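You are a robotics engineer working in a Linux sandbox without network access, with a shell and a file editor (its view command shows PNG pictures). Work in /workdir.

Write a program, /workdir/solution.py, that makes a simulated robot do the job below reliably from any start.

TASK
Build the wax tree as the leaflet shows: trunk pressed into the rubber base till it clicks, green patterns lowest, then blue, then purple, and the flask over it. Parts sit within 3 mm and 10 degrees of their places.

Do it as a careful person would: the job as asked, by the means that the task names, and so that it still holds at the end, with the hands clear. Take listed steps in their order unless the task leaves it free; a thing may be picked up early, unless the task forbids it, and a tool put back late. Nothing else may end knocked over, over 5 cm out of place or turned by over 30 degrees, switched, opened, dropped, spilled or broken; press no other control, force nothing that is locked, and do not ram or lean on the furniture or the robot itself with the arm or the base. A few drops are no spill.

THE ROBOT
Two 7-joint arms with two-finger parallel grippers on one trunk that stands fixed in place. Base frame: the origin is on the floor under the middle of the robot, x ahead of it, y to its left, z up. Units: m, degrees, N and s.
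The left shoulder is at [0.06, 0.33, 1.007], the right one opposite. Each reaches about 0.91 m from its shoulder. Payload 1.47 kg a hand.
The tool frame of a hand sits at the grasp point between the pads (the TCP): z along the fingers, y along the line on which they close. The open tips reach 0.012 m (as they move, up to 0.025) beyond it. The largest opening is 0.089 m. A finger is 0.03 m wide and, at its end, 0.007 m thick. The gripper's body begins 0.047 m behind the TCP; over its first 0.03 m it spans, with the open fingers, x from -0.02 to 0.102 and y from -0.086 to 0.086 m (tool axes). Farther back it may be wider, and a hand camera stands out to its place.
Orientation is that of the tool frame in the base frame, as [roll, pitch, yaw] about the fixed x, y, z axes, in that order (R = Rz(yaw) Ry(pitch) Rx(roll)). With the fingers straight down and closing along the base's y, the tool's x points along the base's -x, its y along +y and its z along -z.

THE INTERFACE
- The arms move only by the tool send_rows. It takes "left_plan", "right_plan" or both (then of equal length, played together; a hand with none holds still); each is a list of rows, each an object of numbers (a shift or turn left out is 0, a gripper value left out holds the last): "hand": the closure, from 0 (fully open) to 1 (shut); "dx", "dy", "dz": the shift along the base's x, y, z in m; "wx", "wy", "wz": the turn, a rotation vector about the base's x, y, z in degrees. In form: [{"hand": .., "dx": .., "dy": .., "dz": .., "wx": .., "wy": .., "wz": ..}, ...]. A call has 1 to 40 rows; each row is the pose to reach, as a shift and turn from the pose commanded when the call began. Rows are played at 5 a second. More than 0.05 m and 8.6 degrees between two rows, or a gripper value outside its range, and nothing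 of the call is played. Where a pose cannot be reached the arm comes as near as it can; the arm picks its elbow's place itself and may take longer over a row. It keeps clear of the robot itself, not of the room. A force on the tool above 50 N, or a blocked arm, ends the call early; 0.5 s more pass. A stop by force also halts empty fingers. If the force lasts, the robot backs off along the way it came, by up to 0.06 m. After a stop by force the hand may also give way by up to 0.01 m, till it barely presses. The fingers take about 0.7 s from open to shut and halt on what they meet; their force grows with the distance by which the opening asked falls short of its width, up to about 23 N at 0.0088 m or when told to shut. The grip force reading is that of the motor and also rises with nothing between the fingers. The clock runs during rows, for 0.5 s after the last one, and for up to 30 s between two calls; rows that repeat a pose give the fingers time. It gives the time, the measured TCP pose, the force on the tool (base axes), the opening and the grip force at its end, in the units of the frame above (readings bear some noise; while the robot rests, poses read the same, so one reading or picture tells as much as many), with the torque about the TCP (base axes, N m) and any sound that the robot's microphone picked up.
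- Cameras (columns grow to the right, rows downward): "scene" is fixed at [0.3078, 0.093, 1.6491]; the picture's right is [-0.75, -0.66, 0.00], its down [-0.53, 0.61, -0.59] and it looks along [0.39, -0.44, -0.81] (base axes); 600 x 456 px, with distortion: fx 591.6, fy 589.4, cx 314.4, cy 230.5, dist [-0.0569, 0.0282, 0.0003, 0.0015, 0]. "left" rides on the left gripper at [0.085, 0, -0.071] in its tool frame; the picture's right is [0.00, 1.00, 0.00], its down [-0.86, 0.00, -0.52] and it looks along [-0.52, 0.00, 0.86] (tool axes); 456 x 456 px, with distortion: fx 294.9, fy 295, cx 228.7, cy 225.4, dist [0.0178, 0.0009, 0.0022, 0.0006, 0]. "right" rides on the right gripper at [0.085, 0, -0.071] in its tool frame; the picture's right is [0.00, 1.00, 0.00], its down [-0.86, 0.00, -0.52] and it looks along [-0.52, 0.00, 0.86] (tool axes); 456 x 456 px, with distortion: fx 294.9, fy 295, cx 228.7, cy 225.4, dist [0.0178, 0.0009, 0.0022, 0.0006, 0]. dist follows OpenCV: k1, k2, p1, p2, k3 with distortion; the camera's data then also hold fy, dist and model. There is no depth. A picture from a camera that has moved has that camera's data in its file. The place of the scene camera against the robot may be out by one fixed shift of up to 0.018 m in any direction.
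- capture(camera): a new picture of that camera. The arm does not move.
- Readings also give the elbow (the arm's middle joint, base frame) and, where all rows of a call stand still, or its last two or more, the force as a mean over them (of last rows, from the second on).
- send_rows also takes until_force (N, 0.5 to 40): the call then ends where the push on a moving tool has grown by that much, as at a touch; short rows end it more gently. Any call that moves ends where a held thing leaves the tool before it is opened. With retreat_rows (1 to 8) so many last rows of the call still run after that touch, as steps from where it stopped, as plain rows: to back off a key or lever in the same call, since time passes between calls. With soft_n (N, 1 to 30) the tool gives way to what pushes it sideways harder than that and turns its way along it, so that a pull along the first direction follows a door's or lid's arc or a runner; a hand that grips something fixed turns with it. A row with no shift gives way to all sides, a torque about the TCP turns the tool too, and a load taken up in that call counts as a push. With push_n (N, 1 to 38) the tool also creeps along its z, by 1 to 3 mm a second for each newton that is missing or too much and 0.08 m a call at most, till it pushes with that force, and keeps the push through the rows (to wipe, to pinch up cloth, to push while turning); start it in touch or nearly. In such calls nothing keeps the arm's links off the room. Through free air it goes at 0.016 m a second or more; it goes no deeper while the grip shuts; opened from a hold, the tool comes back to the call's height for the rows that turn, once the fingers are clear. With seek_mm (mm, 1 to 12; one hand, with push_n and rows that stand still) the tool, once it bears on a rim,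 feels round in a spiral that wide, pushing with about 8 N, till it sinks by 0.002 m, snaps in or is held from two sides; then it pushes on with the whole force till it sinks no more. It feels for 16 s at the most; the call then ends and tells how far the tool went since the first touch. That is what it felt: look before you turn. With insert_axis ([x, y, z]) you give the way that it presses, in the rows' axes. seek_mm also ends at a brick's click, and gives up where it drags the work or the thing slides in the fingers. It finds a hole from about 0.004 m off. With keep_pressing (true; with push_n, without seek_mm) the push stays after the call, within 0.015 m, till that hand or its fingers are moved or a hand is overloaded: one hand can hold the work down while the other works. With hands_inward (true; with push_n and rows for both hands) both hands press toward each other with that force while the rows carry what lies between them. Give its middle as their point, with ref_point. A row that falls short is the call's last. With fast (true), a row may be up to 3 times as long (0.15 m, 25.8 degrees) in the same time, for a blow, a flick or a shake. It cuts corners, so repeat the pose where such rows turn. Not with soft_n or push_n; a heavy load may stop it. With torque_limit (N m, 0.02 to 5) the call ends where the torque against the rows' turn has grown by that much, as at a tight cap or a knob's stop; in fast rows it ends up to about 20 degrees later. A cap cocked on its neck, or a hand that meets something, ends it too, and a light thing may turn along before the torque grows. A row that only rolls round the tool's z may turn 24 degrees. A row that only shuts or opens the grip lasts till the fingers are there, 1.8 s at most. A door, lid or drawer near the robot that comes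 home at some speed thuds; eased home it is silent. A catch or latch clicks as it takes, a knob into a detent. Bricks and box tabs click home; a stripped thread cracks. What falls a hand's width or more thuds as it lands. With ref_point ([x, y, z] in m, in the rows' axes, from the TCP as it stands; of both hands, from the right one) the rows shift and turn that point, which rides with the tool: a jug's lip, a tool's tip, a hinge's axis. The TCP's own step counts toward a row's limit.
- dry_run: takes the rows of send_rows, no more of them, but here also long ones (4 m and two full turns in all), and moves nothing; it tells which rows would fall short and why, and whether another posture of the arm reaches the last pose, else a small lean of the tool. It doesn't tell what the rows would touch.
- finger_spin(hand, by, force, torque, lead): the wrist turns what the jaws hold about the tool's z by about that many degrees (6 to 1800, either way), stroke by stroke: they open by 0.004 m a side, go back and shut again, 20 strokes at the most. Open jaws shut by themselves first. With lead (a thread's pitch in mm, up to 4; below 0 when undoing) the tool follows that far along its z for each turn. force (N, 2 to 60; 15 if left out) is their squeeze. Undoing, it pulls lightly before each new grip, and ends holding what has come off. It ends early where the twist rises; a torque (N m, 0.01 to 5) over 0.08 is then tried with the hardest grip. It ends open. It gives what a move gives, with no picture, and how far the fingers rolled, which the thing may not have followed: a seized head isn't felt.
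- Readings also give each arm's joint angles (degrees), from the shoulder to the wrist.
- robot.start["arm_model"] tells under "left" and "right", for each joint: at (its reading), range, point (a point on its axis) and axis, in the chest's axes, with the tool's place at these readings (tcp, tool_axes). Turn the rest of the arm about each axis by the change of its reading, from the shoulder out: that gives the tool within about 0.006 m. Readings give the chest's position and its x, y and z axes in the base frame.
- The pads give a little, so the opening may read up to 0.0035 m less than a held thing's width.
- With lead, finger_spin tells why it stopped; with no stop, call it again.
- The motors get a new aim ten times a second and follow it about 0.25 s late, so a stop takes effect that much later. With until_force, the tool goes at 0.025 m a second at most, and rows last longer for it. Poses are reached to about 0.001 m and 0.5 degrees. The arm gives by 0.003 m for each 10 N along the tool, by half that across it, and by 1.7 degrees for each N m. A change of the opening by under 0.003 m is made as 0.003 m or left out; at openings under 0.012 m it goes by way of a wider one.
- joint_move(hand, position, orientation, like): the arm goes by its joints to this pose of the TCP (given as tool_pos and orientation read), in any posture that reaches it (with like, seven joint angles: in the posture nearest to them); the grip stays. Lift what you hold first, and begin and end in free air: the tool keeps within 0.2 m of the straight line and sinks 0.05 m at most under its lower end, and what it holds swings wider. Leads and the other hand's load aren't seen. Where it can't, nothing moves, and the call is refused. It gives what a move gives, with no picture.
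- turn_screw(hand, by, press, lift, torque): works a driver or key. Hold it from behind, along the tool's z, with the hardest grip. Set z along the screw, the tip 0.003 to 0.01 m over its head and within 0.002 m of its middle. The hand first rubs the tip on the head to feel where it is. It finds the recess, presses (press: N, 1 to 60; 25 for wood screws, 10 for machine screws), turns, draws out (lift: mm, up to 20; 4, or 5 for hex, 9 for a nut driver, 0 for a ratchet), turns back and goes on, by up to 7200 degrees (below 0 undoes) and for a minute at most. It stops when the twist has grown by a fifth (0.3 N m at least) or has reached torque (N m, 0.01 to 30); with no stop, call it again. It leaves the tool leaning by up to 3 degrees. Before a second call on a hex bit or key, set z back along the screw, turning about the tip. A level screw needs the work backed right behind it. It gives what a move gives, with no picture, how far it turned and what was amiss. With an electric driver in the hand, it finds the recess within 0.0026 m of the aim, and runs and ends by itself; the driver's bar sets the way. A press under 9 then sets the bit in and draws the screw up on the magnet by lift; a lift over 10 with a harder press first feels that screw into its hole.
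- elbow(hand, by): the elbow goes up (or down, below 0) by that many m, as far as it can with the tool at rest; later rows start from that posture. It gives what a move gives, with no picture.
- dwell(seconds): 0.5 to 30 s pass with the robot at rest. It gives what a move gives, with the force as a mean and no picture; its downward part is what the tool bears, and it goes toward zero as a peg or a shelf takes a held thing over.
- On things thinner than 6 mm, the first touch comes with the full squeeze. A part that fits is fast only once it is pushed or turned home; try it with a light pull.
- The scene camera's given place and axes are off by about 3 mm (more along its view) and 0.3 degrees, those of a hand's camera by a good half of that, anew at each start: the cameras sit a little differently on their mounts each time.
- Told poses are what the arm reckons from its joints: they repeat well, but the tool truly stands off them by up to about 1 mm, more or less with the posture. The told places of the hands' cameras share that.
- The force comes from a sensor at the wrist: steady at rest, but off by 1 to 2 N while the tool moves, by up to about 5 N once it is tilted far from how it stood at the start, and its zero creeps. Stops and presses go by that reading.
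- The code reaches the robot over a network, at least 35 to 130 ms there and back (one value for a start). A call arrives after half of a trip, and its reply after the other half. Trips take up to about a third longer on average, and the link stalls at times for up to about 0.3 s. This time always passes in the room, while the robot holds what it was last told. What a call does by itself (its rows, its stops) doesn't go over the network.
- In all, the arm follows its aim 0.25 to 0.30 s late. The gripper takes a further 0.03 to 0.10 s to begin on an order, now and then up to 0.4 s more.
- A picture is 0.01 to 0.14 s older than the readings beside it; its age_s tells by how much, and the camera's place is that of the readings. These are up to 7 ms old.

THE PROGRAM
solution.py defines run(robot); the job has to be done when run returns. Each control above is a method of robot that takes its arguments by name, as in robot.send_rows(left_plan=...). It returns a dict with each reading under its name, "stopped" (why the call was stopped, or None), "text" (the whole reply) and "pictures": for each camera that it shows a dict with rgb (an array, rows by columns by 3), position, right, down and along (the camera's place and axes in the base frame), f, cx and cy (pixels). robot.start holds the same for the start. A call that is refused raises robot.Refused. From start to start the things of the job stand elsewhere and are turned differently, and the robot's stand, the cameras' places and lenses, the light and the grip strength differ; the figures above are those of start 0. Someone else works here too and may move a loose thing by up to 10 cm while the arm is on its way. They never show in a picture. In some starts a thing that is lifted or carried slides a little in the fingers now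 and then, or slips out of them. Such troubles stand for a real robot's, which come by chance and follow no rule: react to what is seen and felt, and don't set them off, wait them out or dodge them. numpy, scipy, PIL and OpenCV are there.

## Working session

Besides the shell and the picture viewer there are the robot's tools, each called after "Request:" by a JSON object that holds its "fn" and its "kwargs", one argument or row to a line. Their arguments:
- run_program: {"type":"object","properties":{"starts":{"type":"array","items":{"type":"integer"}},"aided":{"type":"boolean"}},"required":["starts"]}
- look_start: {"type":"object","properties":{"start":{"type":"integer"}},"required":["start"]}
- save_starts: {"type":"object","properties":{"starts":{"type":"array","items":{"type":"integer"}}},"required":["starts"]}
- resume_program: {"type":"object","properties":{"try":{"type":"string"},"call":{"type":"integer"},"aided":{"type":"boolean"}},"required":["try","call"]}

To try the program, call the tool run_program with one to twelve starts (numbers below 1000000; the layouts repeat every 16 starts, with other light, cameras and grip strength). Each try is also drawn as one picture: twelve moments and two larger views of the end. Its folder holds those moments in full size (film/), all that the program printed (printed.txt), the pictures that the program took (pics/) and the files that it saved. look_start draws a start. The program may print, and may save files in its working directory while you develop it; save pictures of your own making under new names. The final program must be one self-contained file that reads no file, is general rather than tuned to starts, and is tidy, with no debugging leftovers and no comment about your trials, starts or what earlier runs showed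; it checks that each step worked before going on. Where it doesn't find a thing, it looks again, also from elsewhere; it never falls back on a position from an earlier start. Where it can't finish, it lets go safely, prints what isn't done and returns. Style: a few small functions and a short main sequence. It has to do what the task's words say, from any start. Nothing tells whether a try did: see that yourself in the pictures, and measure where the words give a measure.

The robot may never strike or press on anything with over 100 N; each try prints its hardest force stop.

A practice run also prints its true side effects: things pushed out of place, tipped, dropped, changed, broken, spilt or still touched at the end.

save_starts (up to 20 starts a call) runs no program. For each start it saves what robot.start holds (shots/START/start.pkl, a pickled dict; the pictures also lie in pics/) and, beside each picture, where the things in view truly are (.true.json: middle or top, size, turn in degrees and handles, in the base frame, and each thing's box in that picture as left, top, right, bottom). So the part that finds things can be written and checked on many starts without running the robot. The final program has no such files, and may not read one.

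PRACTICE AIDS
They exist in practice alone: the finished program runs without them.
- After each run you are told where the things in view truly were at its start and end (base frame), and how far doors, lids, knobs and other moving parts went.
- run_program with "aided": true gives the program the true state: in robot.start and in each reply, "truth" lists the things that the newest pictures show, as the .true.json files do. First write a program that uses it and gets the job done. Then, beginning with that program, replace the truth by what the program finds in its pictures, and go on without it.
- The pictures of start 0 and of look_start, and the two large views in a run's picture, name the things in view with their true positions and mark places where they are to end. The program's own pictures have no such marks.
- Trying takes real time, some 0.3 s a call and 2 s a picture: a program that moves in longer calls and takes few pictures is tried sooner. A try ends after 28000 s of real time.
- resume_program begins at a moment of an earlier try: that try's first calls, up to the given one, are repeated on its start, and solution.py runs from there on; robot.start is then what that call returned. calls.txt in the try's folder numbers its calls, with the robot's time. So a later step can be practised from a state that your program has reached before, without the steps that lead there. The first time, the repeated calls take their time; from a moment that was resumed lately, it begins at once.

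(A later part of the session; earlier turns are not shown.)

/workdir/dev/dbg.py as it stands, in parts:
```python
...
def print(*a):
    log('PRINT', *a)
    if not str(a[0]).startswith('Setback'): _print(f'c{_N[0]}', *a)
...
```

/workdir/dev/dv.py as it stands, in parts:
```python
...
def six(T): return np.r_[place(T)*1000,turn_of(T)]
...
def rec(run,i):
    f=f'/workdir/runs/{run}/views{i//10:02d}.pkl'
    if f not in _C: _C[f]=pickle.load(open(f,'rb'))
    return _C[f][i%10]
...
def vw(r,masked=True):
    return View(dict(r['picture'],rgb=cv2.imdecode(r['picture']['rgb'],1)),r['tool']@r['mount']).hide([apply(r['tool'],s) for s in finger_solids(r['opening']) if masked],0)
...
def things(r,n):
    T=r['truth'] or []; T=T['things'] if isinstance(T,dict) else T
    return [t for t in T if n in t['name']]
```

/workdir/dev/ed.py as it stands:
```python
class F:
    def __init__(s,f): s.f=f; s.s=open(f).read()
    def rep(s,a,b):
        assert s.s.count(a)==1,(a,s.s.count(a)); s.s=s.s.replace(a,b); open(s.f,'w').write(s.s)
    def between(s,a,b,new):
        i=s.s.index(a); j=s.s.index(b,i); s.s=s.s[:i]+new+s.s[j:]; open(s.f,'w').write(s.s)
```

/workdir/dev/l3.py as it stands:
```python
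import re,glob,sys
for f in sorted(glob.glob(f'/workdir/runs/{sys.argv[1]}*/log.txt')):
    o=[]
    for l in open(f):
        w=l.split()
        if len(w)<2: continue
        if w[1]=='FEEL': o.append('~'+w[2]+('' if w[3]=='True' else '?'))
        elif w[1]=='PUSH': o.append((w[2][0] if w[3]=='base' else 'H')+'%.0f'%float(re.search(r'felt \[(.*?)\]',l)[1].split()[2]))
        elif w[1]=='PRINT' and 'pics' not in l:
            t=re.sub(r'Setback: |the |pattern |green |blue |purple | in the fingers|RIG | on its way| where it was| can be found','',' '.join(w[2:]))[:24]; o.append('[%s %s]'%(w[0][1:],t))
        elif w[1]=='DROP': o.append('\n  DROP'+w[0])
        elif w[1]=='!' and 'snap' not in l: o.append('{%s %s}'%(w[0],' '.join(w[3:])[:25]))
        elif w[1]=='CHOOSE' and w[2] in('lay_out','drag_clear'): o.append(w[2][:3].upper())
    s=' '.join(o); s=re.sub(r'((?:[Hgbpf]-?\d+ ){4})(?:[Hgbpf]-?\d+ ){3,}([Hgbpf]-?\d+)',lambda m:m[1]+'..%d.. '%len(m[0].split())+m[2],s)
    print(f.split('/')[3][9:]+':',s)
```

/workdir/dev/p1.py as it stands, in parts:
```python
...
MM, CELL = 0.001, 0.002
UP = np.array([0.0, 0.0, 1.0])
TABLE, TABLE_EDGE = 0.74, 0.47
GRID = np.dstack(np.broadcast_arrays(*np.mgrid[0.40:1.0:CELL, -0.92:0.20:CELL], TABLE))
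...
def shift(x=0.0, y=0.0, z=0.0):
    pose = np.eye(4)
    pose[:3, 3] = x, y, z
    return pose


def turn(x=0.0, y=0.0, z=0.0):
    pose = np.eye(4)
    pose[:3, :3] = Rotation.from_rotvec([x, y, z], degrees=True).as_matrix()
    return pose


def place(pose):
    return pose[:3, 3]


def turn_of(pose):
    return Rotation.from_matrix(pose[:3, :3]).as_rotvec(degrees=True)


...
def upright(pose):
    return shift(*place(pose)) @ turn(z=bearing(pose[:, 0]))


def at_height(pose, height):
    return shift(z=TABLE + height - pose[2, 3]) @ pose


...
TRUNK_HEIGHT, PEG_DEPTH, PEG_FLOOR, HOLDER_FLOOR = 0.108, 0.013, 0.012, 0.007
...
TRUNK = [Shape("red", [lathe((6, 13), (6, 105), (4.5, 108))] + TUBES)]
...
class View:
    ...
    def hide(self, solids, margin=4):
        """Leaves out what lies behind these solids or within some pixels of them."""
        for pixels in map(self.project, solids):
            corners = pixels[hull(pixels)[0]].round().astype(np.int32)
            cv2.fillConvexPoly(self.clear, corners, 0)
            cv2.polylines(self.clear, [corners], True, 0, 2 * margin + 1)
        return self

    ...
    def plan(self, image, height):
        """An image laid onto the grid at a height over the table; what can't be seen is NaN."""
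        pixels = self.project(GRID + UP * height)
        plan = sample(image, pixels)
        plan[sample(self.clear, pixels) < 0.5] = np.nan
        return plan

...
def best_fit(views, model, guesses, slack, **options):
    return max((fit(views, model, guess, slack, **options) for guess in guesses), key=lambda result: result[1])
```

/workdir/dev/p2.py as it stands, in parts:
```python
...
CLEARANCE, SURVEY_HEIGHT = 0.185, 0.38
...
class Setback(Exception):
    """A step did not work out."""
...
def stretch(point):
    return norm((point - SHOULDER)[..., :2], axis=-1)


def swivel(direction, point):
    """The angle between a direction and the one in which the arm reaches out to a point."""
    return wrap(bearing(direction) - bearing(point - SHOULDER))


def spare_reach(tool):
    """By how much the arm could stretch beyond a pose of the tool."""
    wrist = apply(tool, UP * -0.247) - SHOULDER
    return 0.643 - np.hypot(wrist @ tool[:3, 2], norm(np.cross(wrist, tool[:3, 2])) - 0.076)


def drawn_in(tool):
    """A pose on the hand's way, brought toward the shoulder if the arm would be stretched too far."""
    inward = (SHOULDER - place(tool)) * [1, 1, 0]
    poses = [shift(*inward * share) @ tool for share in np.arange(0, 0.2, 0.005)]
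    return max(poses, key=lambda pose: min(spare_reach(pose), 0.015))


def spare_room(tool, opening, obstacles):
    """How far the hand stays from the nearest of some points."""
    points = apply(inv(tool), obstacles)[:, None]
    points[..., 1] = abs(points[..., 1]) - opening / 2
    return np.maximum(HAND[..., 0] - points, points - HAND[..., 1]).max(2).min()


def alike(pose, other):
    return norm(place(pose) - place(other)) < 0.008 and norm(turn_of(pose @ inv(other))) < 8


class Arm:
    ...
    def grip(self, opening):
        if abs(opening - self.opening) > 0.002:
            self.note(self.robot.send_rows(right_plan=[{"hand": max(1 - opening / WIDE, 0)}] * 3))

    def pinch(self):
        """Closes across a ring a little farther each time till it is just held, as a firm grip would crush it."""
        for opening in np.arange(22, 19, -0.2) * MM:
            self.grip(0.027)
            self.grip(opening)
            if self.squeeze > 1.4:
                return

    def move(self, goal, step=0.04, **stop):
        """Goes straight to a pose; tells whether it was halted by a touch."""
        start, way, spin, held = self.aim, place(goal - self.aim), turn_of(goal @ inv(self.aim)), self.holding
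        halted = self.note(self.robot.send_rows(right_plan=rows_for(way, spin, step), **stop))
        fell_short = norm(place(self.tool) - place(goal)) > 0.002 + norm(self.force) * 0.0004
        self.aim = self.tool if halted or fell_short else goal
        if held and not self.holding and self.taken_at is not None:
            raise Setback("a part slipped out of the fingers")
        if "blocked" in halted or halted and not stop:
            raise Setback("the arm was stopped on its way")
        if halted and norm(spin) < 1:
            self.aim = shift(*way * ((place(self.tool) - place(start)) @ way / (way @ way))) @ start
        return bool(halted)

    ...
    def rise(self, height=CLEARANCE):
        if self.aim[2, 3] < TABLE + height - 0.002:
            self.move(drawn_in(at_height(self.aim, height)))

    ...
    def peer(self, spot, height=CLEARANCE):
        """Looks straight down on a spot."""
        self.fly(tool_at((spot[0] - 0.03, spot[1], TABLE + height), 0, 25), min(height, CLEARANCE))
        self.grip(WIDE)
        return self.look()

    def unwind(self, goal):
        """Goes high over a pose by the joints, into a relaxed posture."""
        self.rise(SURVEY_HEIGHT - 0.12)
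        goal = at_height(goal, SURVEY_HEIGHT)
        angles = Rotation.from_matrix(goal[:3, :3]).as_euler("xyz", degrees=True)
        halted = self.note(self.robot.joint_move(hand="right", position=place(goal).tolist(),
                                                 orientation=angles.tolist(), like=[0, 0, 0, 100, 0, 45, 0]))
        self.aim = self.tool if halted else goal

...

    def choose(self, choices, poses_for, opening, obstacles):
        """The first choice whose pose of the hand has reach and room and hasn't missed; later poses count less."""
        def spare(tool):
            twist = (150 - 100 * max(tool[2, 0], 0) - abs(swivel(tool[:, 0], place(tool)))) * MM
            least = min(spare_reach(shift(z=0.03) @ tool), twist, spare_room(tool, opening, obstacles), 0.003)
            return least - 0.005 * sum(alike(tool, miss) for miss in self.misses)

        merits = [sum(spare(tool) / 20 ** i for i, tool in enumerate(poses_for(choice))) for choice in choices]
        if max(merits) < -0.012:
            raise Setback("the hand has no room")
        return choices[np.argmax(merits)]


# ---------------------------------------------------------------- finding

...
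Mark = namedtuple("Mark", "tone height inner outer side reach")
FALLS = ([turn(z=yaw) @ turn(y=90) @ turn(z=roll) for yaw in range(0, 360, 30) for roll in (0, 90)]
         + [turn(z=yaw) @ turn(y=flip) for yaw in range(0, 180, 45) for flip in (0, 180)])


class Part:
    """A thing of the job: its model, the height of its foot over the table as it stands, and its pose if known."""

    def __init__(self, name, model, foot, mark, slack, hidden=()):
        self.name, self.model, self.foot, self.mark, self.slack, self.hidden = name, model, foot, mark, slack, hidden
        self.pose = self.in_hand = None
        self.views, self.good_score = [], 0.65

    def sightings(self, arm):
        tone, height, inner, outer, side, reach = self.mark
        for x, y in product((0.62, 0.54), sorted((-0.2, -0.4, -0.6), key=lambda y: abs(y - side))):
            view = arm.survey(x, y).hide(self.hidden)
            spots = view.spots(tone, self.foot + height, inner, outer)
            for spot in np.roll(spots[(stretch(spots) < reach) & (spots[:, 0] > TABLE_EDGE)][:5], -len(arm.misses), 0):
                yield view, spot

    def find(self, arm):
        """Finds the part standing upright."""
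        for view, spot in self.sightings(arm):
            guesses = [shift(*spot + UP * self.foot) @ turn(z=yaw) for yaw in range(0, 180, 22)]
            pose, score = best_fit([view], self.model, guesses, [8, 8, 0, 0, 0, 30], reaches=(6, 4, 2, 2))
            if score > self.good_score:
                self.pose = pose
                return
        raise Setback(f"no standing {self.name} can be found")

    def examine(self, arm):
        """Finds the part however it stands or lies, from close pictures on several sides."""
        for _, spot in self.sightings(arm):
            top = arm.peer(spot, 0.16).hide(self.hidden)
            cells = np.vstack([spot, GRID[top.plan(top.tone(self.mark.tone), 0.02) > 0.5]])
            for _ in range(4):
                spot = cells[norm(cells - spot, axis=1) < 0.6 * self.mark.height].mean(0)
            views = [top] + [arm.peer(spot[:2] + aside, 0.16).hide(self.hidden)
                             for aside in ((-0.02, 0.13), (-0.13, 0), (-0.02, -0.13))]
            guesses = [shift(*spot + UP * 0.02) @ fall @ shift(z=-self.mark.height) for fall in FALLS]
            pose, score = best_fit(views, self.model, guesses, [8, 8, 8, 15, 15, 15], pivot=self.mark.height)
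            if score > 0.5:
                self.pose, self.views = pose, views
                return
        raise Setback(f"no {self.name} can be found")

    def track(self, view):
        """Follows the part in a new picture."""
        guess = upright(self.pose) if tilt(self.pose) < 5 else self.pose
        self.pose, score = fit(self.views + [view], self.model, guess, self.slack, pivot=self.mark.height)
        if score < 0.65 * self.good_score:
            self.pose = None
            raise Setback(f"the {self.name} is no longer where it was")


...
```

```bash
cd /workdir/dev; for r in 019 020 021; do echo "== $r"; python l3.py $r | sed -E 's/~[-A0-9.?]+ //g; s/\{c[0-9]+ thud[^}]*\}//g; s/\[[0-9]+ rig drop\]//; s/\[[0-9]+ /[/g' | grep -E "DROP" | cut -c1-150; done; ls *.py | tr '\n' ' '; cat show.py
```

```text
== 019
== 020
== 021
c1.py c10.py c11.py c12.py c13.py c14.py c15.py c16.py c17.py c18.py c19.py c2.py c20.py c21.py c22.py c23.py c24.py c25.py c26.py c27.py c28.py c29.py c3.py c30.py c4.py c5.py c6.py c7.py c8.py c9.py cam.py dbg.py dbg_v1.py dv.py e30.py e31.py e32.py e33.py e34.py e35.py e36.py ed.py ex_crush.py ex_reach.py fit_trunk.py k1.py kin.py l3.py lib0.py mont.py p1.py p1_v1.py p1_v3.py p1_v4.py p1_v5.py p2.py p2_v1.py p2_v2.py p2_v3.py p2_v4.py p2_v5.py rig.py rig2.py rig2_v4.py show.py t1.py t2.py t3.py t4.py t5.py t6.py t7.py # show.py run cols scale size ids... ; id may be N, N:cx,cy, or -N... 'r' suffix = raw
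from dv import *
run,cols,sc,size=sys.argv[1],int(sys.argv[2]),int(sys.argv[3]),int(sys.argv[4]); ims=[]
for a in sys.argv[5:]:
    if '_' in a: run=a; continue
    raw='r' in a; a=a.replace('r',''); c=(228,228) if size>300 else (228,222)
    if ':' in a: a,c=a.split(':'); c=list(map(int,c.split(',')))
    r=rec(run,int(a)); v=vw(r,False); items=[] if raw else [([Shape(*m) for m in M],T) for M,g,T,q in r['fits']]
    im=draw(v,items,sc,(c[0]-size//2,c[1]-size//2,c[0]+size//2,c[1]+size//2)).copy(); cv2.putText(im,run[4:]+' v'+a,(5,18),0,.6,(0,0,255),2); ims.append(im)
grid(ims,cols)
```

```bash
cd /workdir/dev; for r in 014 015 016 017 018 019 020 021 022; do echo "== $r $(ls -d ../runs/${r}_* | wc -l) starts, drops $(cat ../runs/${r}_*/log.txt | grep -c ' DROP ')"; cat ../runs/${r}_*/log.txt | grep -o "Setback: .*" | sed -E 's/green |blue |purple //' | sort | uniq -c | sort -rn | head -6 | awk '{$2="";printf "%s;", $0} END{print ""}' | cut -c1-260; done; cat dv.py | cut -c1-200
```

```text
== 014 1 starts, drops 0

== 015 6 starts, drops 12
17  the fingers didn't get the pattern;16  the pattern sits badly in the fingers;12  rig drop;10  a part slipped out of the fingers;1  the pattern is no longer where it was;1  the hole is no longer where it was;
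== 016 5 starts, drops 15
27  the fingers didn't get the pattern;15  rig drop;9  no pattern can be found;8  the hand has no room;6  the pattern won't go in;2  a part slipped out of the fingers;
== 017 4 starts, drops 15
15  rig drop;11  the pattern won't go in;7  the hand met something on its way down;7  no pattern can be found;4  the pattern was hemmed in;4  the hole is no longer where it was;
== 018 12 starts, drops 0
4  the hand met something on its way down;4  the hand has no room;4  the fingers didn't get the pattern;1  no standing flask can be found;
== 019 6 starts, drops 0
18  the pattern slid in the fingers;15  no pattern can be found;9  the hole is no longer where it was;3  the pattern won't go in;3  the pattern was hemmed in;2  the fingers didn't get the pattern;
== 020 6 starts, drops 0
20  a pattern is missing from the tree;6  the pattern sits badly in the fingers;2  the hole is no longer where it was;2  the hand can't get down;2  the arm was stopped on its way;1  the pattern won't go in;
== 021 4 starts, drops 0

== 022 1 starts, drops 0
1  the pattern sits badly in the fingers;
import pickle,json,glob,sys
sys.path.insert(0,'/workdir/dev')
from p1 import *
np.set_printoptions(precision=2,suppress=True,linewidth=170)
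def tool_of(r,side='right'):
    T=shift(*r[side+'_tool_pos']); T[:3,:3]=Rotation.from_euler('xyz',r[side+'_orientation'],degrees=True).as_matrix(); return T
MOUNT=shift(.085,0,-.071); _a=np.radians(31.1); MOUNT[:3,:3]=np.c_[[0,1,0],[-np.cos(_a),0,-np.sin(_a)],[-np.sin(_a),0,np.cos(_a)]]
def mk(p,w=.089,fix=np.eye(4)):
    tool=camera_pose(p)@inv(MOUNT); return View(p,tool@fix@MOUNT,tool,w)
def ld(f,w=.089,fix=np.eye(4)):
    return mk(pickle.load(open('/workdir/runs/'+f+'.pkl','rb'))['pictures']['right'],w,fix)
def draw(v,items,sc=3,crop=None,size=None):
    a=cv2.resize((255*(np.clip(v.rgb[:,:,::-1],0,255)/255)**.7).astype(np.uint8),None,fx=sc,fy=sc,interpolation=cv2.INTER_CUBIC); al=[]
    for model,pose in items:
        for sh in model:
            P,N,E,s=v.edges(sh,pose,2); px=v.project(apply(pose,P)); al.append(px)
            for p,e,k in zip(px,E,s):
                cv2.circle(a,tuple(((p+.5)*sc-.5).round().astype(int).tolist()),1,(0,255,255) if k>.5 and norm(p-e)<1 else (255,255,0),-1)
    if size:
        al=np.vstack(al); c=np.clip((al.min(0)+al.max(0))/2 if len(al) else np.array([228,228]),size/2,456-size/2).astype(int); crop=(c[0]-size//2,c[1]-size//2,c[0]+size//2,c[1]+size//2)
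    if crop: a=a[crop[1]*sc:crop[3]*sc,crop[0]*sc:crop[2]*sc]
    return a
def grid(ims,cols,out='/workdir/v/m.png'):
    H=max(a.shape[0] for a in ims); W=max(a.shape[1] for a in ims)
    ims=[cv2.copyMakeBorder(a,0,H-a.shape[0],0,W-a.shape[1],0) for a in ims]
    while len(ims)%cols: ims.append(ims[0]*0)
    cv2.imwrite(out,np.vstack([np.hstack(ims[i:i+cols]) for i in range(0,len(ims),cols)]))
def six(T): return np.r_[place(T)*1000,turn_of(T)]
LAY={int(k):v for k,v in json.load(open('/workdir/dev/layouts.json')).items()}
def tru(s,n): return [shift(*t['centre'][:2],t['foot_top_z'][0])@turn(z=t['yaw']) for t in LAY[s%16] if n in t['name']]
_C={}
def rec(run,i):
    f=f'/workdir/runs/{run}/views{i//10:02d}.pkl'
    if f not in _C: _C[f]=pickle.load(open(f,'rb'))
    return _C[f][i%10]
def recs(run):
    return [r for f in sorted(glob.glob(f'/workdir/runs/{run}/views*.pkl')) for r in pickle.load(open(f,'rb'))]
def vw(r,masked=True):
    return View(dict(r['picture'],rgb=cv2.imdecode(r['picture']['rgb'],1)),r['tool']@r['mount']).hide([apply(r['tool'],s) for s in finger_solids(r['opening']) if masked],0)
NAMES={'green':'band','blue':'signet','purple':'bezel'}; HALF={'green':.017,'blue':.0185,'purple':.01975}
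def things(r,n):
    T=r['truth'] or []; T=T['things'] if isinstance(T,dict) else T
    return [t for t in T if n in t['name']]
```

```bash
cd /workdir/dev; for a in "36 505 523" "37 412 428" "37 458 475" "40 167 184" "33 169 216"; do set -- $a; echo "-- $1"; ./lg 025_start$1 $2 $3 170 | grep -E "fit|PRINT" | cut -c1-150; done; echo; ./lg 025_start36 185 250 170 | grep -vE "replant|rise|lean 25" | cut -c1-140
```

```text
-- 36
c505 PRINT Setback: the fingers didn't get the blue pattern
c509 fit track v106 red+black q 0.91 at [ 691.3 -375.3 752. ] yaw 62.6 head 58 tilt 0.0 ax 0.00 d [-0.1 0.1 0. 0. 0. 0.2]
c522 PRINT Setback: no blue pattern can be found
-- 37
c414 fit track v85 red+black q 0.93 at [ 690.3 -420.9 752. ] yaw -121.6 head 45 tilt 0.4 ax 0.00 d [ 0.2 -0.1 0. -0.1 -0.4 -0.1]
c427 PRINT Setback: no green pattern can be found
-- 37
c458 PRINT Setback: rig drop
c461 fit track v102 red+black q 0.93 at [ 690.5 -420.9 752. ] yaw -121.5 head 43 tilt 0.3 ax 0.00 d [ 0.2 0.2 0. -0.1 -0.3 0.1]
c474 PRINT Setback: no blue pattern can be found
-- 40
c167 PRINT Setback: rig drop
c170 fit track v27 red+black q 0.90 at [ 709.2 -406.8 752. ] yaw 60.3 head 105 tilt 0.3 ax 0.00 d [-0.1 -0.1 0. -0.2 0.2 -0.2]
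c183 PRINT Setback: no green pattern can be found
-- 33
c169 PRINT Setback: rig drop
c172 fit track v27 red+black q 0.91 at [ 707.4 -382.6 752. ] yaw 62.1 head 98 tilt 0.2 ax 0.00 d [-0.7 -0.1 0. -0.1 0.2 -0.3]
c185 PRINT Setback: no green pattern can be found
c187 fit track v34 red+black q 0.91 at [ 707.6 -382.4 752. ] yaw 61.9 head 90 tilt 0.2 ax 0.00 d [ 0.3 -0.1 0. -0.1 0.2 -0.2]
c200 PRINT Setback: no green pattern can be found
c202 fit track v41 red+black q 0.91 at [ 707.4 -382.4 752. ] yaw 62.0 head 84 tilt 0.2 ax 0.00 d [-0.1 0.2 0. -0.1 0.2 0.1]
c215 fit examine v44,45,46,47 green q 0.87 at [ 611.6 -144.3 759.1] yaw 77.1 head -10 tilt 84.9 ax 0.86 d [ 0.9 4.2 2.9 6.4 -9.8 59.5]

c192 fit track v30,31,32,35 green q 0.98 at [ 663. -267.9 743.7] yaw 77.1 head -13 tilt 88.6 ax 1.00 d [-0.1 -0. -0.1 -0.4 0.2 -4.1]
c212 CHOOSE lay_out yaw -90 lean 28 open 40 reach 190 room 25.4 misses 0
c214 mv swing [ 568.4 -304.1 904. ] yaw -90 lean 28   off [0.8 0.4 0. ] f [0.9 0.5 0.7] w 0.0207 1.6
c215 mv set_down [ 568.4 -304.1 780. ] yaw -90 lean 28 6  off [ 0.1 0.4 -0.5] f [0.7 0.3 0.6] w 0.0207 1.9
c216 mv push [ 568.4 -304.1 761. ] yaw -90 lean 28 3 HALT off [0.4 0.4 8.6] f [0.5 0.3 1.3] w 0.0207 1.7
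c217 mv push [ 568.4 -304.1 761. ] yaw -90 lean 28 4.199999999999999 HALT off [0.4 0.5 8.6] f [0.2 0.3 1.5] w 0.0207 2.1
c218 mv push [ 568.4 -304.1 761. ] yaw -90 lean 28 6 HALT off [0.3 0.6 8.6] f [0.3 0.4 1.5] w 0.0207 1.5
c220 mv let_go [ 568.4 -304.1 804.6] yaw -90 lean 28   off [1.3 0.3 0. ] f [0.6 0.3 0.8] w 0.0289 0.1
c224 fit track v36 red+black q 0.93 at [ 691.5 -375.2 752. ] yaw 62.5 head 46 tilt 0.1 ax 0.00 d [-0. -0.2 0. 0. 0.1 -0.4]
c235 fit examine v38,39,40,41 green q 0.95 at [ 568.3 -281.6 743.9] yaw 0.6 head -89 tilt 89.3 ax 1.00 d [ 16.1 19.9 23.1 66.6 -71.9 71.7]
c240 CHOOSE stand_up yaw -89 lean -19 open 31 reach 205 room 9.9 misses 0
c241 mv swing [ 568.6 -312.5 925. ] yaw -89 lean -19   off [0.4 0.1 0.4] f [-0.1 -0.5 -0.1] w 0.0887 0.2
c243 mv lower [ 568.6 -312.5 814. ] yaw -89 lean -19 6  off [-0.4 0. 0.2] f [-0.3 -0.2 0.2] w 0.0308 0.1
c244 fit track v39,40,41,44 green q 0.95 at [ 568.2 -281.6 744.5] yaw 0.7 head -89 tilt 90.9 ax 1.00 d [-0. 0.7 0.1 1.7 0.1 -2.3]
c245 mv swing [ 568.6 -312.6 803.9] yaw -89 lean -19   off [-0.1 -0.1 -0. ] f [-0.4 -0.3 0.2] w 0.0308 0.0
c246 mv take [ 568.6 -312.6 763.9] yaw -89 lean -19 4 HALT off [0.3 0.1 4.7] f [-0.3 -0.3 0.4] w 0.0308 0.0
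c247 mv take [ 568.6 -312.6 769.6] yaw -89 lean -19   off [ 0.3 -0.1 0. ] f [-0.3 -0.2 0.4] w 0.0308 0.0
c248 mv take [ 568.6 -312.6 813.9] yaw -89 lean -19   off [ 0.5 0.3 -0.2] f [-0.2 0. 0. ] w 0.0308 0.1
c248 PRINT Setback: the fingers didn't get the green pattern
```

```bash
cd /workdir/dev; grep -H "held thing left" ../runs/*/log.txt | awk '{print $1}' | sed 's#../runs/##; s#/log.txt##' | awk -F: '{a[$1]=a[$1]" "$2} END{for(k in a) print k, a[k]}' | sort | cut -c1-80; ls ../runs | cut -c1-3 | uniq -c | tr '\n' ' '; echo; ./lg 025_start40 289 340 170 | grep -vE "replant|rise|lean 25|red" | cut -c1-140 | head -22; python show.py 025_start37 3 1 456 86r 87r 89r 025_start40 28r 31r 025_start36 107r
```

```text
011_start0  c369
011_start10  c182
012_start3  c161
012_start5  c192
013_start1  c33 c58 c83
013_start3  c33 c56 c79
017_start0  c94
017_start7  c1374
019_start36  c704
019_start38  c723
020_start43  c129
025_start38  c23
      1 002       1 003       1 004       1 005       1 006       1 007       6 008       3 010      12 011       6 012       4 013       1 014       6 015       5 016       4 017      12 018       6 019       6 020       4 021       1 022       6 023       4 024       8 025 
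c289 DROP blue pattern [ 656. -342. 924.]
c289 PRINT Setback: rig drop
c303 fit examine v81,82,83,84 blue q 0.79 at [ 637.7 -433.1 742.1] yaw -137.2 head 133 tilt 83.2 ax 0.99 d [ 17.9 -24.5 43.9 -103.1 99.5 50.
c308 CHOOSE drag_clear yaw -75 lean 0 open 0 reach 150 room 5.0 misses 0
c309 mv swing [ 620.6 -411.9 925. ] yaw -75 lean 0   off [-0.3 -0.7 -0.1] f [-0.4 -0.1 0.4] w 0.0888 0.1
c311 mv lower [ 620.6 -411.9 786. ] yaw -75 lean 0 6  off [ 0.3 -0.6 0.4] f [-0.2 0.1 0.5] w 0.0 22.5
c312 mv drag_clear [ 620.6 -411.9 767. ] yaw -75 lean 0 1.5 HALT off [ 0.1 -0.7 17.6] f [-0.5 -0.1 1.1] w 0.0 22.6
c313 mv drag_clear [ 612.8 -383. 783.6] yaw -75 lean 0 6  off [-0.1 0.1 -0.1] f [-0.3 -0.5 0.7] w 0.0 22.9
c314 PRINT Setback: the blue pattern was hemmed in
c328 fit examine v89,90,91,92 blue q 0.74 at [ 637.6 -433.3 742. ] yaw -137.0 head 132 tilt 82.4 ax 0.99 d [ 18. -24.8 44.5 -100.9 102.9 53.
c333 CHOOSE drag_clear yaw -75 lean 0 open 0 reach 150 room 5.2 misses 0
c334 mv swing [ 620.6 -412.1 925. ] yaw -75 lean 0   off [-0. 0.6 0.1] f [0. 0. 0.9] w 0.0888 0.0
c336 mv lower [ 620.6 -412.1 786.2] yaw -75 lean 0 6  off [ 0.3 -0.1 0. ] f [-0.1 0. 1. ] w 0.0 22.4
c337 mv drag_clear [ 620.6 -412.1 767.2] yaw -75 lean 0 1.5 HALT off [ 0.3 0.1 17.2] f [0. 0. 0.8] w 0.0 23.0
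c338 mv drag_clear [ 612.8 -383.1 783.4] yaw -75 lean 0 6  off [0.2 0.7 0.1] f [-0.2 0.2 0.7] w 0.0 22.9
c339 PRINT Setback: the blue pattern was hemmed in
```

View /workdir/v/m.png

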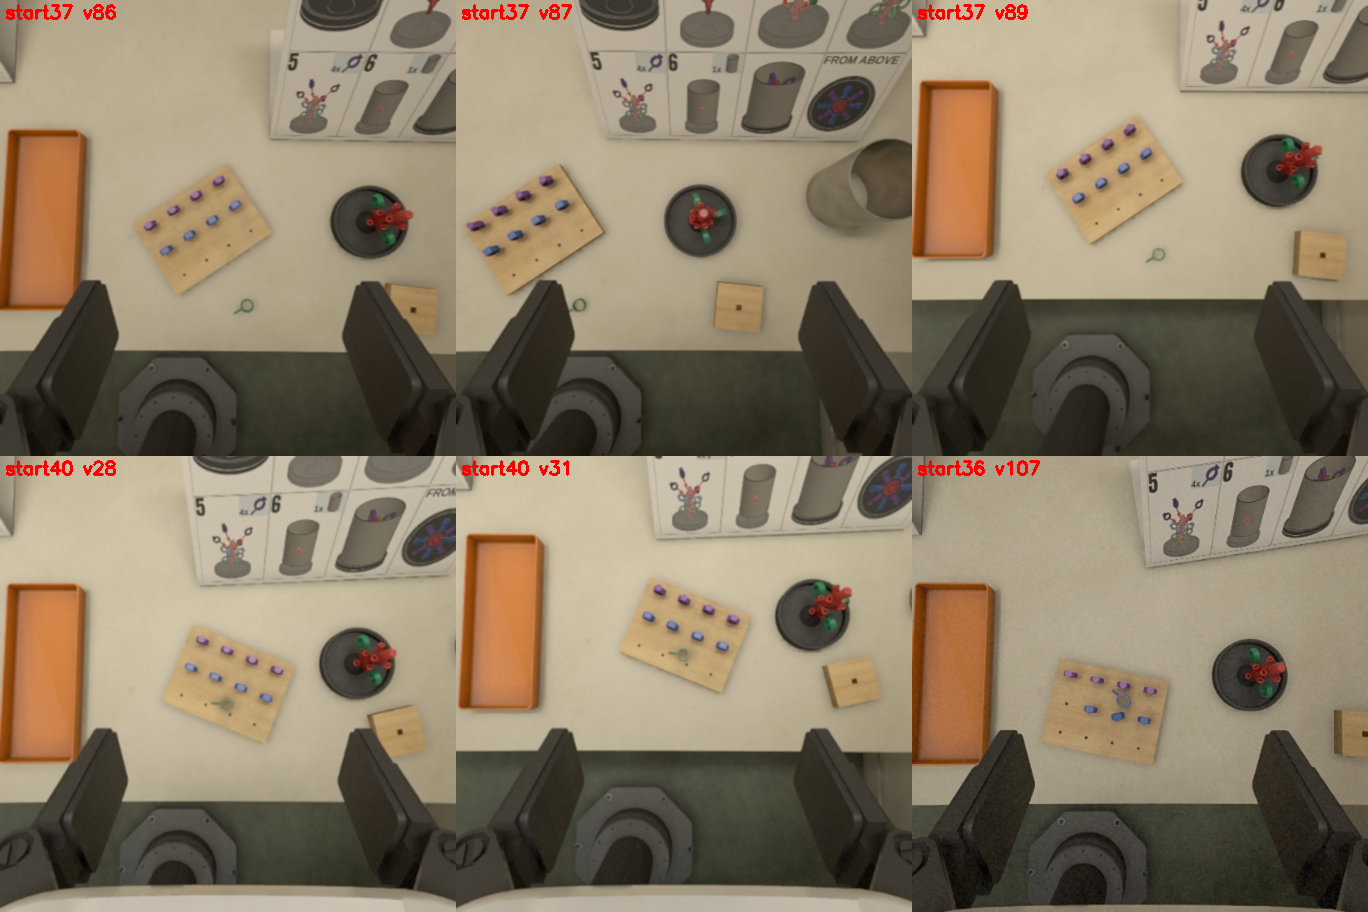

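```bash
cd /workdir/dev; ./lg 025_start33 620 730 170 | grep -E "examine|CHOOSE|track v[0-9]+,|mv take" | cut -c1-118 | head -24; echo; ./lg 025_start42 366 480 170 | grep -E "examine|CHOOSE" | cut -c1-118 | head -9; echo; grep -E "^c(7[2-4][0-9]|87[0-4]|109[0-9]|110[0-3]) .*(mv (swing|lower)|CHOOSE)" ../runs/025_start42/log.txt | sed -E 's/f \[[^]]*\]//' | cut -c1-150 | grep -E "lean [67]"; grep -hE "mv lower.*lean [67]" ../runs/025_start{33,36,45}/log.txt | sed -E 's/f \[[^]]*\]//'; python c16.py 025 | cut -c1-170
```

```text
c633 fit examine v132,133,134,135 purple q 0.89 at [ 688. -292.8 756.6] yaw -127.5 head -80 tilt 76.1 ax 0.25 d [ 3.4 
c638 CHOOSE stand_up yaw -55 lean 50 open 31 reach 168 room 3.3 misses 2
c642 fit track v133,134,135,138 purple q 0.90 at [ 688. -292.8 756.6] yaw -126.9 head -80 tilt 76.4 ax 0.24 d [-0. 0. 
c644 mv take [ 686.2 -307.4 782.6] yaw -55 lean 50 4  off [-0.1 -0. 0.2] f [-2.4 -1.9 1.4] w 0.0304 0.1
c646 mv take [ 686.2 -307.4 832.6] yaw -55 lean 50   off [-0.3 -0.5 0.8] f [-2.2 -1.5 1.2] w 0.0081 24.0
c646 CHOOSE lay_out yaw -60 lean 40 open 40 reach 288 room 12.9 misses 2
c669 fit examine v141,142,143,144 purple q 1.00 at [ 546.2 -344. 757.2] yaw 119.4 head -60 tilt 107.4 ax 0.00 d [ 2.8 
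c674 CHOOSE stand_up yaw 120 lean 0 open 31 reach 218 room 31.0 misses 2
c678 fit track v142,143,144,147 purple q 1.00 at [ 546.3 -344. 757.3] yaw 121.0 head -60 tilt 107.7 ax 0.00 d [-0.1 0.
c680 mv take [ 557.7 -363.7 771. ] yaw 120 lean 0 4  off [ 0.2 0. -0.7] f [-0.2 -0.2 -0.1] w 0.0307 0.1
c682 mv take [ 557.7 -363.7 821. ] yaw 120 lean 0   off [ 0.4 0. -0.7] f [ 0. -0.2 0.1] w 0.0087 24.1
c682 CHOOSE lay_out yaw -15 lean -22 open 40 reach 12 room 4.7 misses 2
c702 fit examine v150,151,152,153 purple q 0.97 at [ 558.3 -470.5 742.1] yaw -16.4 head -14 tilt 71.1 ax 0.01 d [ 17.9
c707 CHOOSE stand_up yaw 11 lean 25 open 31 reach 265 room 5.6 misses 2
c711 fit track v151,152,153,156 purple q 0.96 at [ 558.4 -470.5 742.1] yaw -14.7 head -14 tilt 71.8 ax 0.00 d [-0. 0.1
c713 mv take [ 579.8 -476.1 772.5] yaw 11 lean 25 4  off [ 0.1 0.1 -0.4] f [-0.9 -1.3 0. ] w 0.0307 0.1
c715 mv take [ 579.8 -476.1 822.5] yaw 11 lean 25   off [ 0.5 -0. -0.5] f [-0.8 -1.1 -0.4] w 0.0099 23.4
c715 CHOOSE lay_out yaw -60 lean 10 open 40 reach 241 room 6.5 misses 2

c380 fit examine v91,92,93,94 blue q 0.98 at [ 616. -335. 776.2] yaw -12.4 head -11 tilt 179.7 ax 0.00 d [ -16.2 -0.6 
c385 CHOOSE stand_up yaw -12 lean 50 open 31 reach 317 room 14.3 misses 0
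c393 CHOOSE lay_out yaw -90 lean -32 open 40 reach 176 room 3.6 misses 0
c416 fit examine v101,102,103,104 blue q 0.97 at [ 553.8 -418.6 757.9] yaw -90.9 head 87 tilt 108.5 ax 0.01 d [ 2.1 -2
c421 CHOOSE stand_up yaw -93 lean 0 open 31 reach 218 room 17.0 misses 0
c429 CHOOSE lay_out yaw 75 lean -22 open 40 reach 43 room 9.4 misses 0
c453 fit examine v110,111,112,113 blue q 0.99 at [595.3 -31.6 757.3] yaw 72.9 head -106 tilt 108.1 ax 0.01 d [ 2.7 23.
c458 CHOOSE stand_up yaw 74 lean 0 open 31 reach 120 room 31.8 misses 0
c466 CHOOSE lay_out yaw 45 lean -22 open 40 reach 134 room 5.0 misses 0

c740 CHOOSE stand_up yaw 20 lean 70 open 29 reach 253 room 9.1 misses 0
c743 mv swing [ 630.3 -131.8 920.2] yaw 20 lean 70   of f [-1.6 2.1 -0.2] w 0.0207 1.7 [ -25 17 44 127 -175 29 164]
c744 mv lower [ 630.3 -131.8 807.8] yaw 20 lean 70 6  of f [-1.7 2.1 -0.3] w 0.0207 2.1 [ -64 102 75 128 -175 48 78]
c870 CHOOSE stand_up yaw 19 lean 71 open 29 reach 251 room 9.0 misses 0
c873 mv swing [ 629.8 -131.7 920. ] yaw 19 lean 71   of f [-1.6 2.2 0. ] w 0.0207 1.5 [ -19 15 38 127 -175 31 166]
c874 mv lower [ 629.8 -131.7 807.5] yaw 19 lean 71 6  of f [-1.7 2.4 0.4] w 0.0207 1.2 [ -60 85 73 129 -175 48 95]
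c1098 CHOOSE stand_up yaw 21 lean 70 open 29 reach 253 room 8.8 misses 0
c1101 mv swing [ 629.5 -131.8 920. ] yaw 21 lean 70   of f [-1.4 2.2 0.4] w 0.0207 1.9 [ 63 42 -54 136 -16 -59 38]
c1102 mv lower [ 629.5 -131.8 807.4] yaw 21 lean 70 6  of f [-1.7 1.8 0. ] w 0.0207 2.1 [ 55 62 -43 128 -4 -70 39]
c558 mv lower [ 569.7 -226. 808.2] yaw 11 lean 70 6  of f [-1.7 -3.1 -0.1] w 0.0208 1.9 [-26 57 39 144 0 -81 -34]
c824 mv lower [ 560.3 -163.1 806.6] yaw 20 lean 71 6  of f [-1.8 -1.3 -0.3] w 0.0207 1.6 [-121 -62 137 142 0 -82 40]
c779 mv lower [ 612.1 -231.8 807.1] yaw 10 lean 72 6  of f [0.9 0.4 0.2] w 0.0208 1.7 [-129 -63 136 136 2 -76 40]

start33 v117 blue w20.8 lean 70 q0.55 mid [-0.5 -0.1  1.1] tilt 2/1 hole [0.1 0.4] h -0.9 
start36 v197 purple w20.7 lean 71 q0.57 mid [-0.7  0.2 -0.2] tilt 0/1 hole [ 0.2 -0.5] h 1.7 
start42 v177 purple w20.7 lean 70 q0.60 mid [-0.1  0.7 -0. ] tilt 1/1 hole [-0.   0.4] h 16.3 21.0 18.5 18.5 18.4 18.0 20.0 18.4 20.4 20.4 19.3 14.8 17.6 18.5 
start42 v241 purple w20.7 lean 70 q0.60 mid [-0.4  0.6  0.1] tilt 0/1 hole [0.1 0.6] h -0.0 
start45 v207 purple w20.8 lean 72 q0.58 mid [-0.6  0.1 -0.3] tilt 0/1 hole [0.  0.7] h 0.3 
```

```bash
cd /workdir/dev; cp p2.py p2_v6.py; python - <<'E'
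from ed import F
f=F('p2.py')
f.rep('''norm(turn_of(pose @ inv(other))) < 8''','''norm(turn_of(pose @ inv(other))) < 18''')
f.between('''    def pinch(self):''','''    def move(self''','''    def pinch(self):
        """Closes a little farther each time till a part is just held, as a firm grip across a ring would crush it."""
        for opening in np.arange(self.opening - 0.005, self.opening * 0.35, -0.0002):
            self.grip(opening + 0.005)
            self.grip(opening)
            if self.squeeze > 1.4:
                return

''')
f.between('''    def unwind(self, goal):''','''        angles =''','''    def unwind(self, goal, height=SURVEY_HEIGHT):
        """Goes to a height over a pose by the joints, into a relaxed posture."""
        self.rise(SURVEY_HEIGHT - 0.12)
        goal = drawn_in(at_height(goal, height))
''')
f.between('''    def choose(self''','''# ---------------------------------------------------------------- finding''','''    def choose(self, choices, hands_for, obstacles):
        """The first choice whose hand (pose, opening) has reach and room and hasn't missed; later hands count less."""
        def spare(tool, opening):
            twist = (150 - 100 * max(tool[2, 0], 0) - abs(swivel(tool[:, 0], place(tool)))) * MM
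            least = min(spare_reach(shift(z=0.03) @ tool), twist, spare_room(tool, opening, obstacles), 0.003)
            return least - 0.005 * sum(alike(tool, miss) for miss in self.misses)

        merits = [sum(spare(*hand) / 20 ** i for i, hand in enumerate(hands_for(choice))) for choice in choices]
        if max(merits) < -0.012:
            raise Setback("the hand has no room")
        return choices[np.argmax(merits)]


''')
f.between('''FALLS =''','''class Part''','''FALLS = ([turn(z=yaw) @ turn(y=90) @ turn(z=roll) for yaw in range(0, 360, 30) for roll in (0, 90)]
         + [turn(z=yaw) @ turn(y=180) for yaw in range(0, 180, 45)])


''')
f.between('''    def sightings(self''','''    def track(self''','''    def sightings(self, arm):
        """Pictures from high up, then from lower down, each with a spot on which the part may be."""
        tone, height, inner, outer, side, reach = self.mark
        lanes = sorted((0, -0.2, -0.4, -0.6), key=lambda y: abs(y - side))
        looks = [partial(arm.survey, x, y) for x in (0.62, 0.54) for y in lanes if y < 0]
        for look in looks + [partial(arm.peer, spot) for spot in product((0.56, 0.7), lanes)]:
            view = look().hide(self.hidden)
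            spots = view.spots(tone, self.foot + height, inner, outer)
            for spot in np.roll(spots[(stretch(spots) < reach) & (spots[:, 0] > TABLE_EDGE)][:5], -len(arm.misses), 0):
                yield view, spot

    def standing(self, spot):
        return [shift(*spot + UP * self.foot) @ turn(z=yaw) for yaw in range(0, 180, 22)]

    def find(self, arm):
        """Finds the part standing upright."""
        for view, spot in self.sightings(arm):
            pose, score = best_fit([view], self.model, self.standing(spot), [8, 8, 0, 0, 0, 30], reaches=(6, 4, 2, 2))
            if score > self.good_score:
                self.pose = pose
                return
        raise Setback(f"no standing {self.name} can be found")

    def examine(self, arm):
        """Finds the part however it stands or lies, from close pictures on several sides."""
        for _, spot in self.sightings(arm):
            top, guesses = arm.peer(spot, 0.16).hide(self.hidden), self.standing(spot)
            cells = np.vstack([spot, GRID[top.plan(top.tone(self.mark.tone), 0.02) > 0.5]])
            for _ in range(4):
                spot = cells[norm(cells - spot, axis=1) < 0.6 * self.mark.height].mean(0)
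            views = [top] + [arm.peer(spot[:2] + aside, 0.16).hide(self.hidden)
                             for aside in ((-0.02, 0.13), (-0.13, 0), (-0.02, -0.13))]
            guesses += [shift(*spot + UP * 0.02) @ fall @ shift(z=-self.mark.height) for fall in FALLS]
            pose, score = best_fit(views, self.model, guesses, [8, 8, 8, 15, 15, 15], pivot=self.mark.height)
            if score > 0.5:
                self.pose, self.views = pose, views
                return
        raise Setback(f"no {self.name} can be found")

''')
E
cat > c31.py <<'E'
from dv import *
exec(open('p2.py').read())
for run,ids,spot in (('025_start43',(6,7,8,9),(.598,-.570,.74)),('025_start43',(11,12,13,14),(.604,-.560,.74))):
    V=[vw(rec(run,i)) for i in ids]; p=Part('t',TRUNK,HOLDER_FLOOR,None,None)
    T,q=best_fit(V,TRUNK,p.standing(np.array(spot)),[8,8,8,15,15,15],pivot=.058); print(six(T),q)
for i in (103,104,105): print([(t['centre'],t.get('tilt')) for t in things(rec('025_start37',i),'signet')])
E
python c31.py; ./lg 025_start38 47 290 170 | grep -E "examine|CHOOSE|PRINT|PUSH|find" | cut -c1-118; grep -E "DROP" ../runs/025_start37/log.txt;  python show.py 025_start38 4 1 340 7r 8 9r 10r
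```

```text
[ 600.32 -572.01  747.74   -0.05    0.07   68.05] 0.8891914486885071
[ 597.85 -576.18  747.63   -3.98    8.39   67.04] 0.27236294746398926
[([0.644, -0.101, 0.764], 0), ([0.668, -0.136, 0.764], 0), ([0.69, -0.17, 0.764], 5), ([0.715, -0.189, 0.76], 86)]
[([0.644, -0.101, 0.764], 0), ([0.668, -0.136, 0.764], 0), ([0.69, -0.17, 0.764], 5), ([0.715, -0.189, 0.76], 86)]
[([0.644, -0.101, 0.764], 0), ([0.668, -0.136, 0.764], 0), ([0.69, -0.17, 0.764], 5), ([0.715, -0.189, 0.76], 86)]
c57 fit examine v17,18,19,20 red q 0.58 at [ 670.1 -355.3 783.3] yaw 151.8 head -81 tilt 104.1 ax 0.30 d [-23.3 62.8 4
c64 CHOOSE stand_up yaw 99 lean 0 open 31 reach 79 room 6.4 misses 0
c73 CHOOSE lay_out yaw -45 lean -18 open 40 reach 80 room 21.8 misses 0
c82 fit find v24 black q 1.00 at [ 665.3 -365.8 752. ] yaw 1.3 head 0 tilt 0.0 ax 0.00 d [-0.7 0.2 0. 0. 0. 1.3]
c92 fit examine v26,27,28,29 red q 0.91 at [ 637.8 -580.9 755.8] yaw -124.8 head 146 tilt 89.8 ax 0.37 d [ 4.2 -39. 11
c99 CHOOSE stand_up yaw -34 lean 62 open 31 reach 346 room 14.5 misses 0
c107 CHOOSE stand_up yaw -54 lean -28 open 20 reach 6 room 64.3 misses 0
c116 PUSH trunk base nudge [0. 0.] felt [-0.5 0.3 1.7] farther 0
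c123 fit find v35 black q 1.00 at [ 665.1 -365.5 752. ] yaw 0.1 head 0 tilt 0.0 ax 0.00 d [1.1 0.5 0. 0. 0. 0.1]
c133 fit examine v37,38,39,40 red q 0.13 at [ 664.5 -367.7 821.3] yaw -29.8 head -175 tilt 178.6 ax 0.01 d [ -61.3 8.1
c141 fit examine v41,42,43,44 red q 0.16 at [ 665.1 -364.8 819.8] yaw -125.4 head -154 tilt 179.3 ax 0.01 d [-59.8 -4.
c152 fit examine v46,47,48,49 red q 0.19 at [ 670.4 -365.9 700.2] yaw 56.1 head 180 tilt 3.7 ax 0.05 d [ 59.8 1.1 70.7
c160 fit examine v50,51,52,53 red q 0.04 at [ 732.1 -255.3 814.6] yaw -136.1 head 98 tilt 168.4 ax 0.16 d [-54.6 -13.3
c171 fit examine v55,56,57,58 red q 0.19 at [ 669.6 -363. 700.8] yaw 56.4 head -154 tilt 3.9 ax 0.03 d [ 59.2 0.3 70.9
c179 fit examine v59,60,61,62 red q 0.07 at [530.5 21.6 746.4] yaw 131.3 head 44 tilt 89.9 ax 0.07 d [ 13.6 -54.4 11.7
c187 fit examine v63,64,65,66 red q 0.10 at [670. 145.1 742.6] yaw 83.6 head -1 tilt 87.5 ax 0.41 d [17.4 2.6 17.7 0.4
c198 fit examine v68,69,70,71 red q 0.14 at [ 664.1 -366.4 820.6] yaw -122.0 head -115 tilt 178.3 ax 0.00 d [-60.6 6. 
c209 fit examine v73,74,75,76 red q 0.18 at [ 671. -365.7 701. ] yaw 56.1 head 179 tilt 4.4 ax 0.06 d [ 59. 1. 71.9 -4
c217 fit examine v77,78,79,80 red q 0.05 at [ 749.5 -127.3 806.7] yaw -53.8 head -108 tilt 171.9 ax 0.11 d [-46.7 0.3 
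c225 fit examine v81,82,83,84 red q 0.06 at [ 713.2 -172.7 778.7] yaw 161.1 head -58 tilt 104.6 ax 0.19 d [-18.7 44.9 
c233 fit examine v85,86,87,88 red q 0.06 at [ 728.4 -217.1 703. ] yaw -11.8 head -167 tilt 1.7 ax 0.01 d [ 57. 6. 55. 
c244 fit examine v90,91,92,93 red q 0.12 at [ 665.1 -365.9 820.6] yaw -123.8 head 142 tilt 177.4 ax 0.04 d [-60.6 -3.5
c252 fit examine v94,95,96,97 red q 0.07 at [579.4 90.4 811. ] yaw 178.3 head -120 tilt 169.0 ax 0.17 d [-51. 8.4 62.7
c260 fit examine v98,99,100,101 red q 0.10 at [637.1 144.9 742.6] yaw 88.9 head -1 tilt 87.5 ax 0.99 d [17.4 3.2 17.8 
c268 fit examine v102,103,104,105 red q 0.07 at [580.8 69.5 821.2] yaw -89.9 head -140 tilt 172.9 ax 0.09 d [-61.2 -4.
c276 fit examine v106,107,108,109 red q 0.09 at [566.5 159.3 748.8] yaw -30.8 head -86 tilt 75.7 ax 0.33 d [ 11.2 53.3
c276 PRINT Setback: no trunk can be found
c280 fit find v110 black q 1.00 at [ 665.6 -365.4 752. ] yaw -2.4 head 0 tilt 0.0 ax 0.00 d [-0.4 0.6 0. 0. 0. -2.4]
c290 fit examine v112,113,114,115 red q 0.13 at [ 673.8 -388.2 704.3] yaw 12.1 head 127 tilt 12.7 ax 0.20 d [ 55.7 -12
c169 DROP green pattern [ 647. -261. 926.]
c195 DROP green pattern [ 667. -329. 925.]
c458 DROP blue pattern [ 655. -352. 925.]
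c580 DROP purple pattern [ 680. -218. 925.]
```

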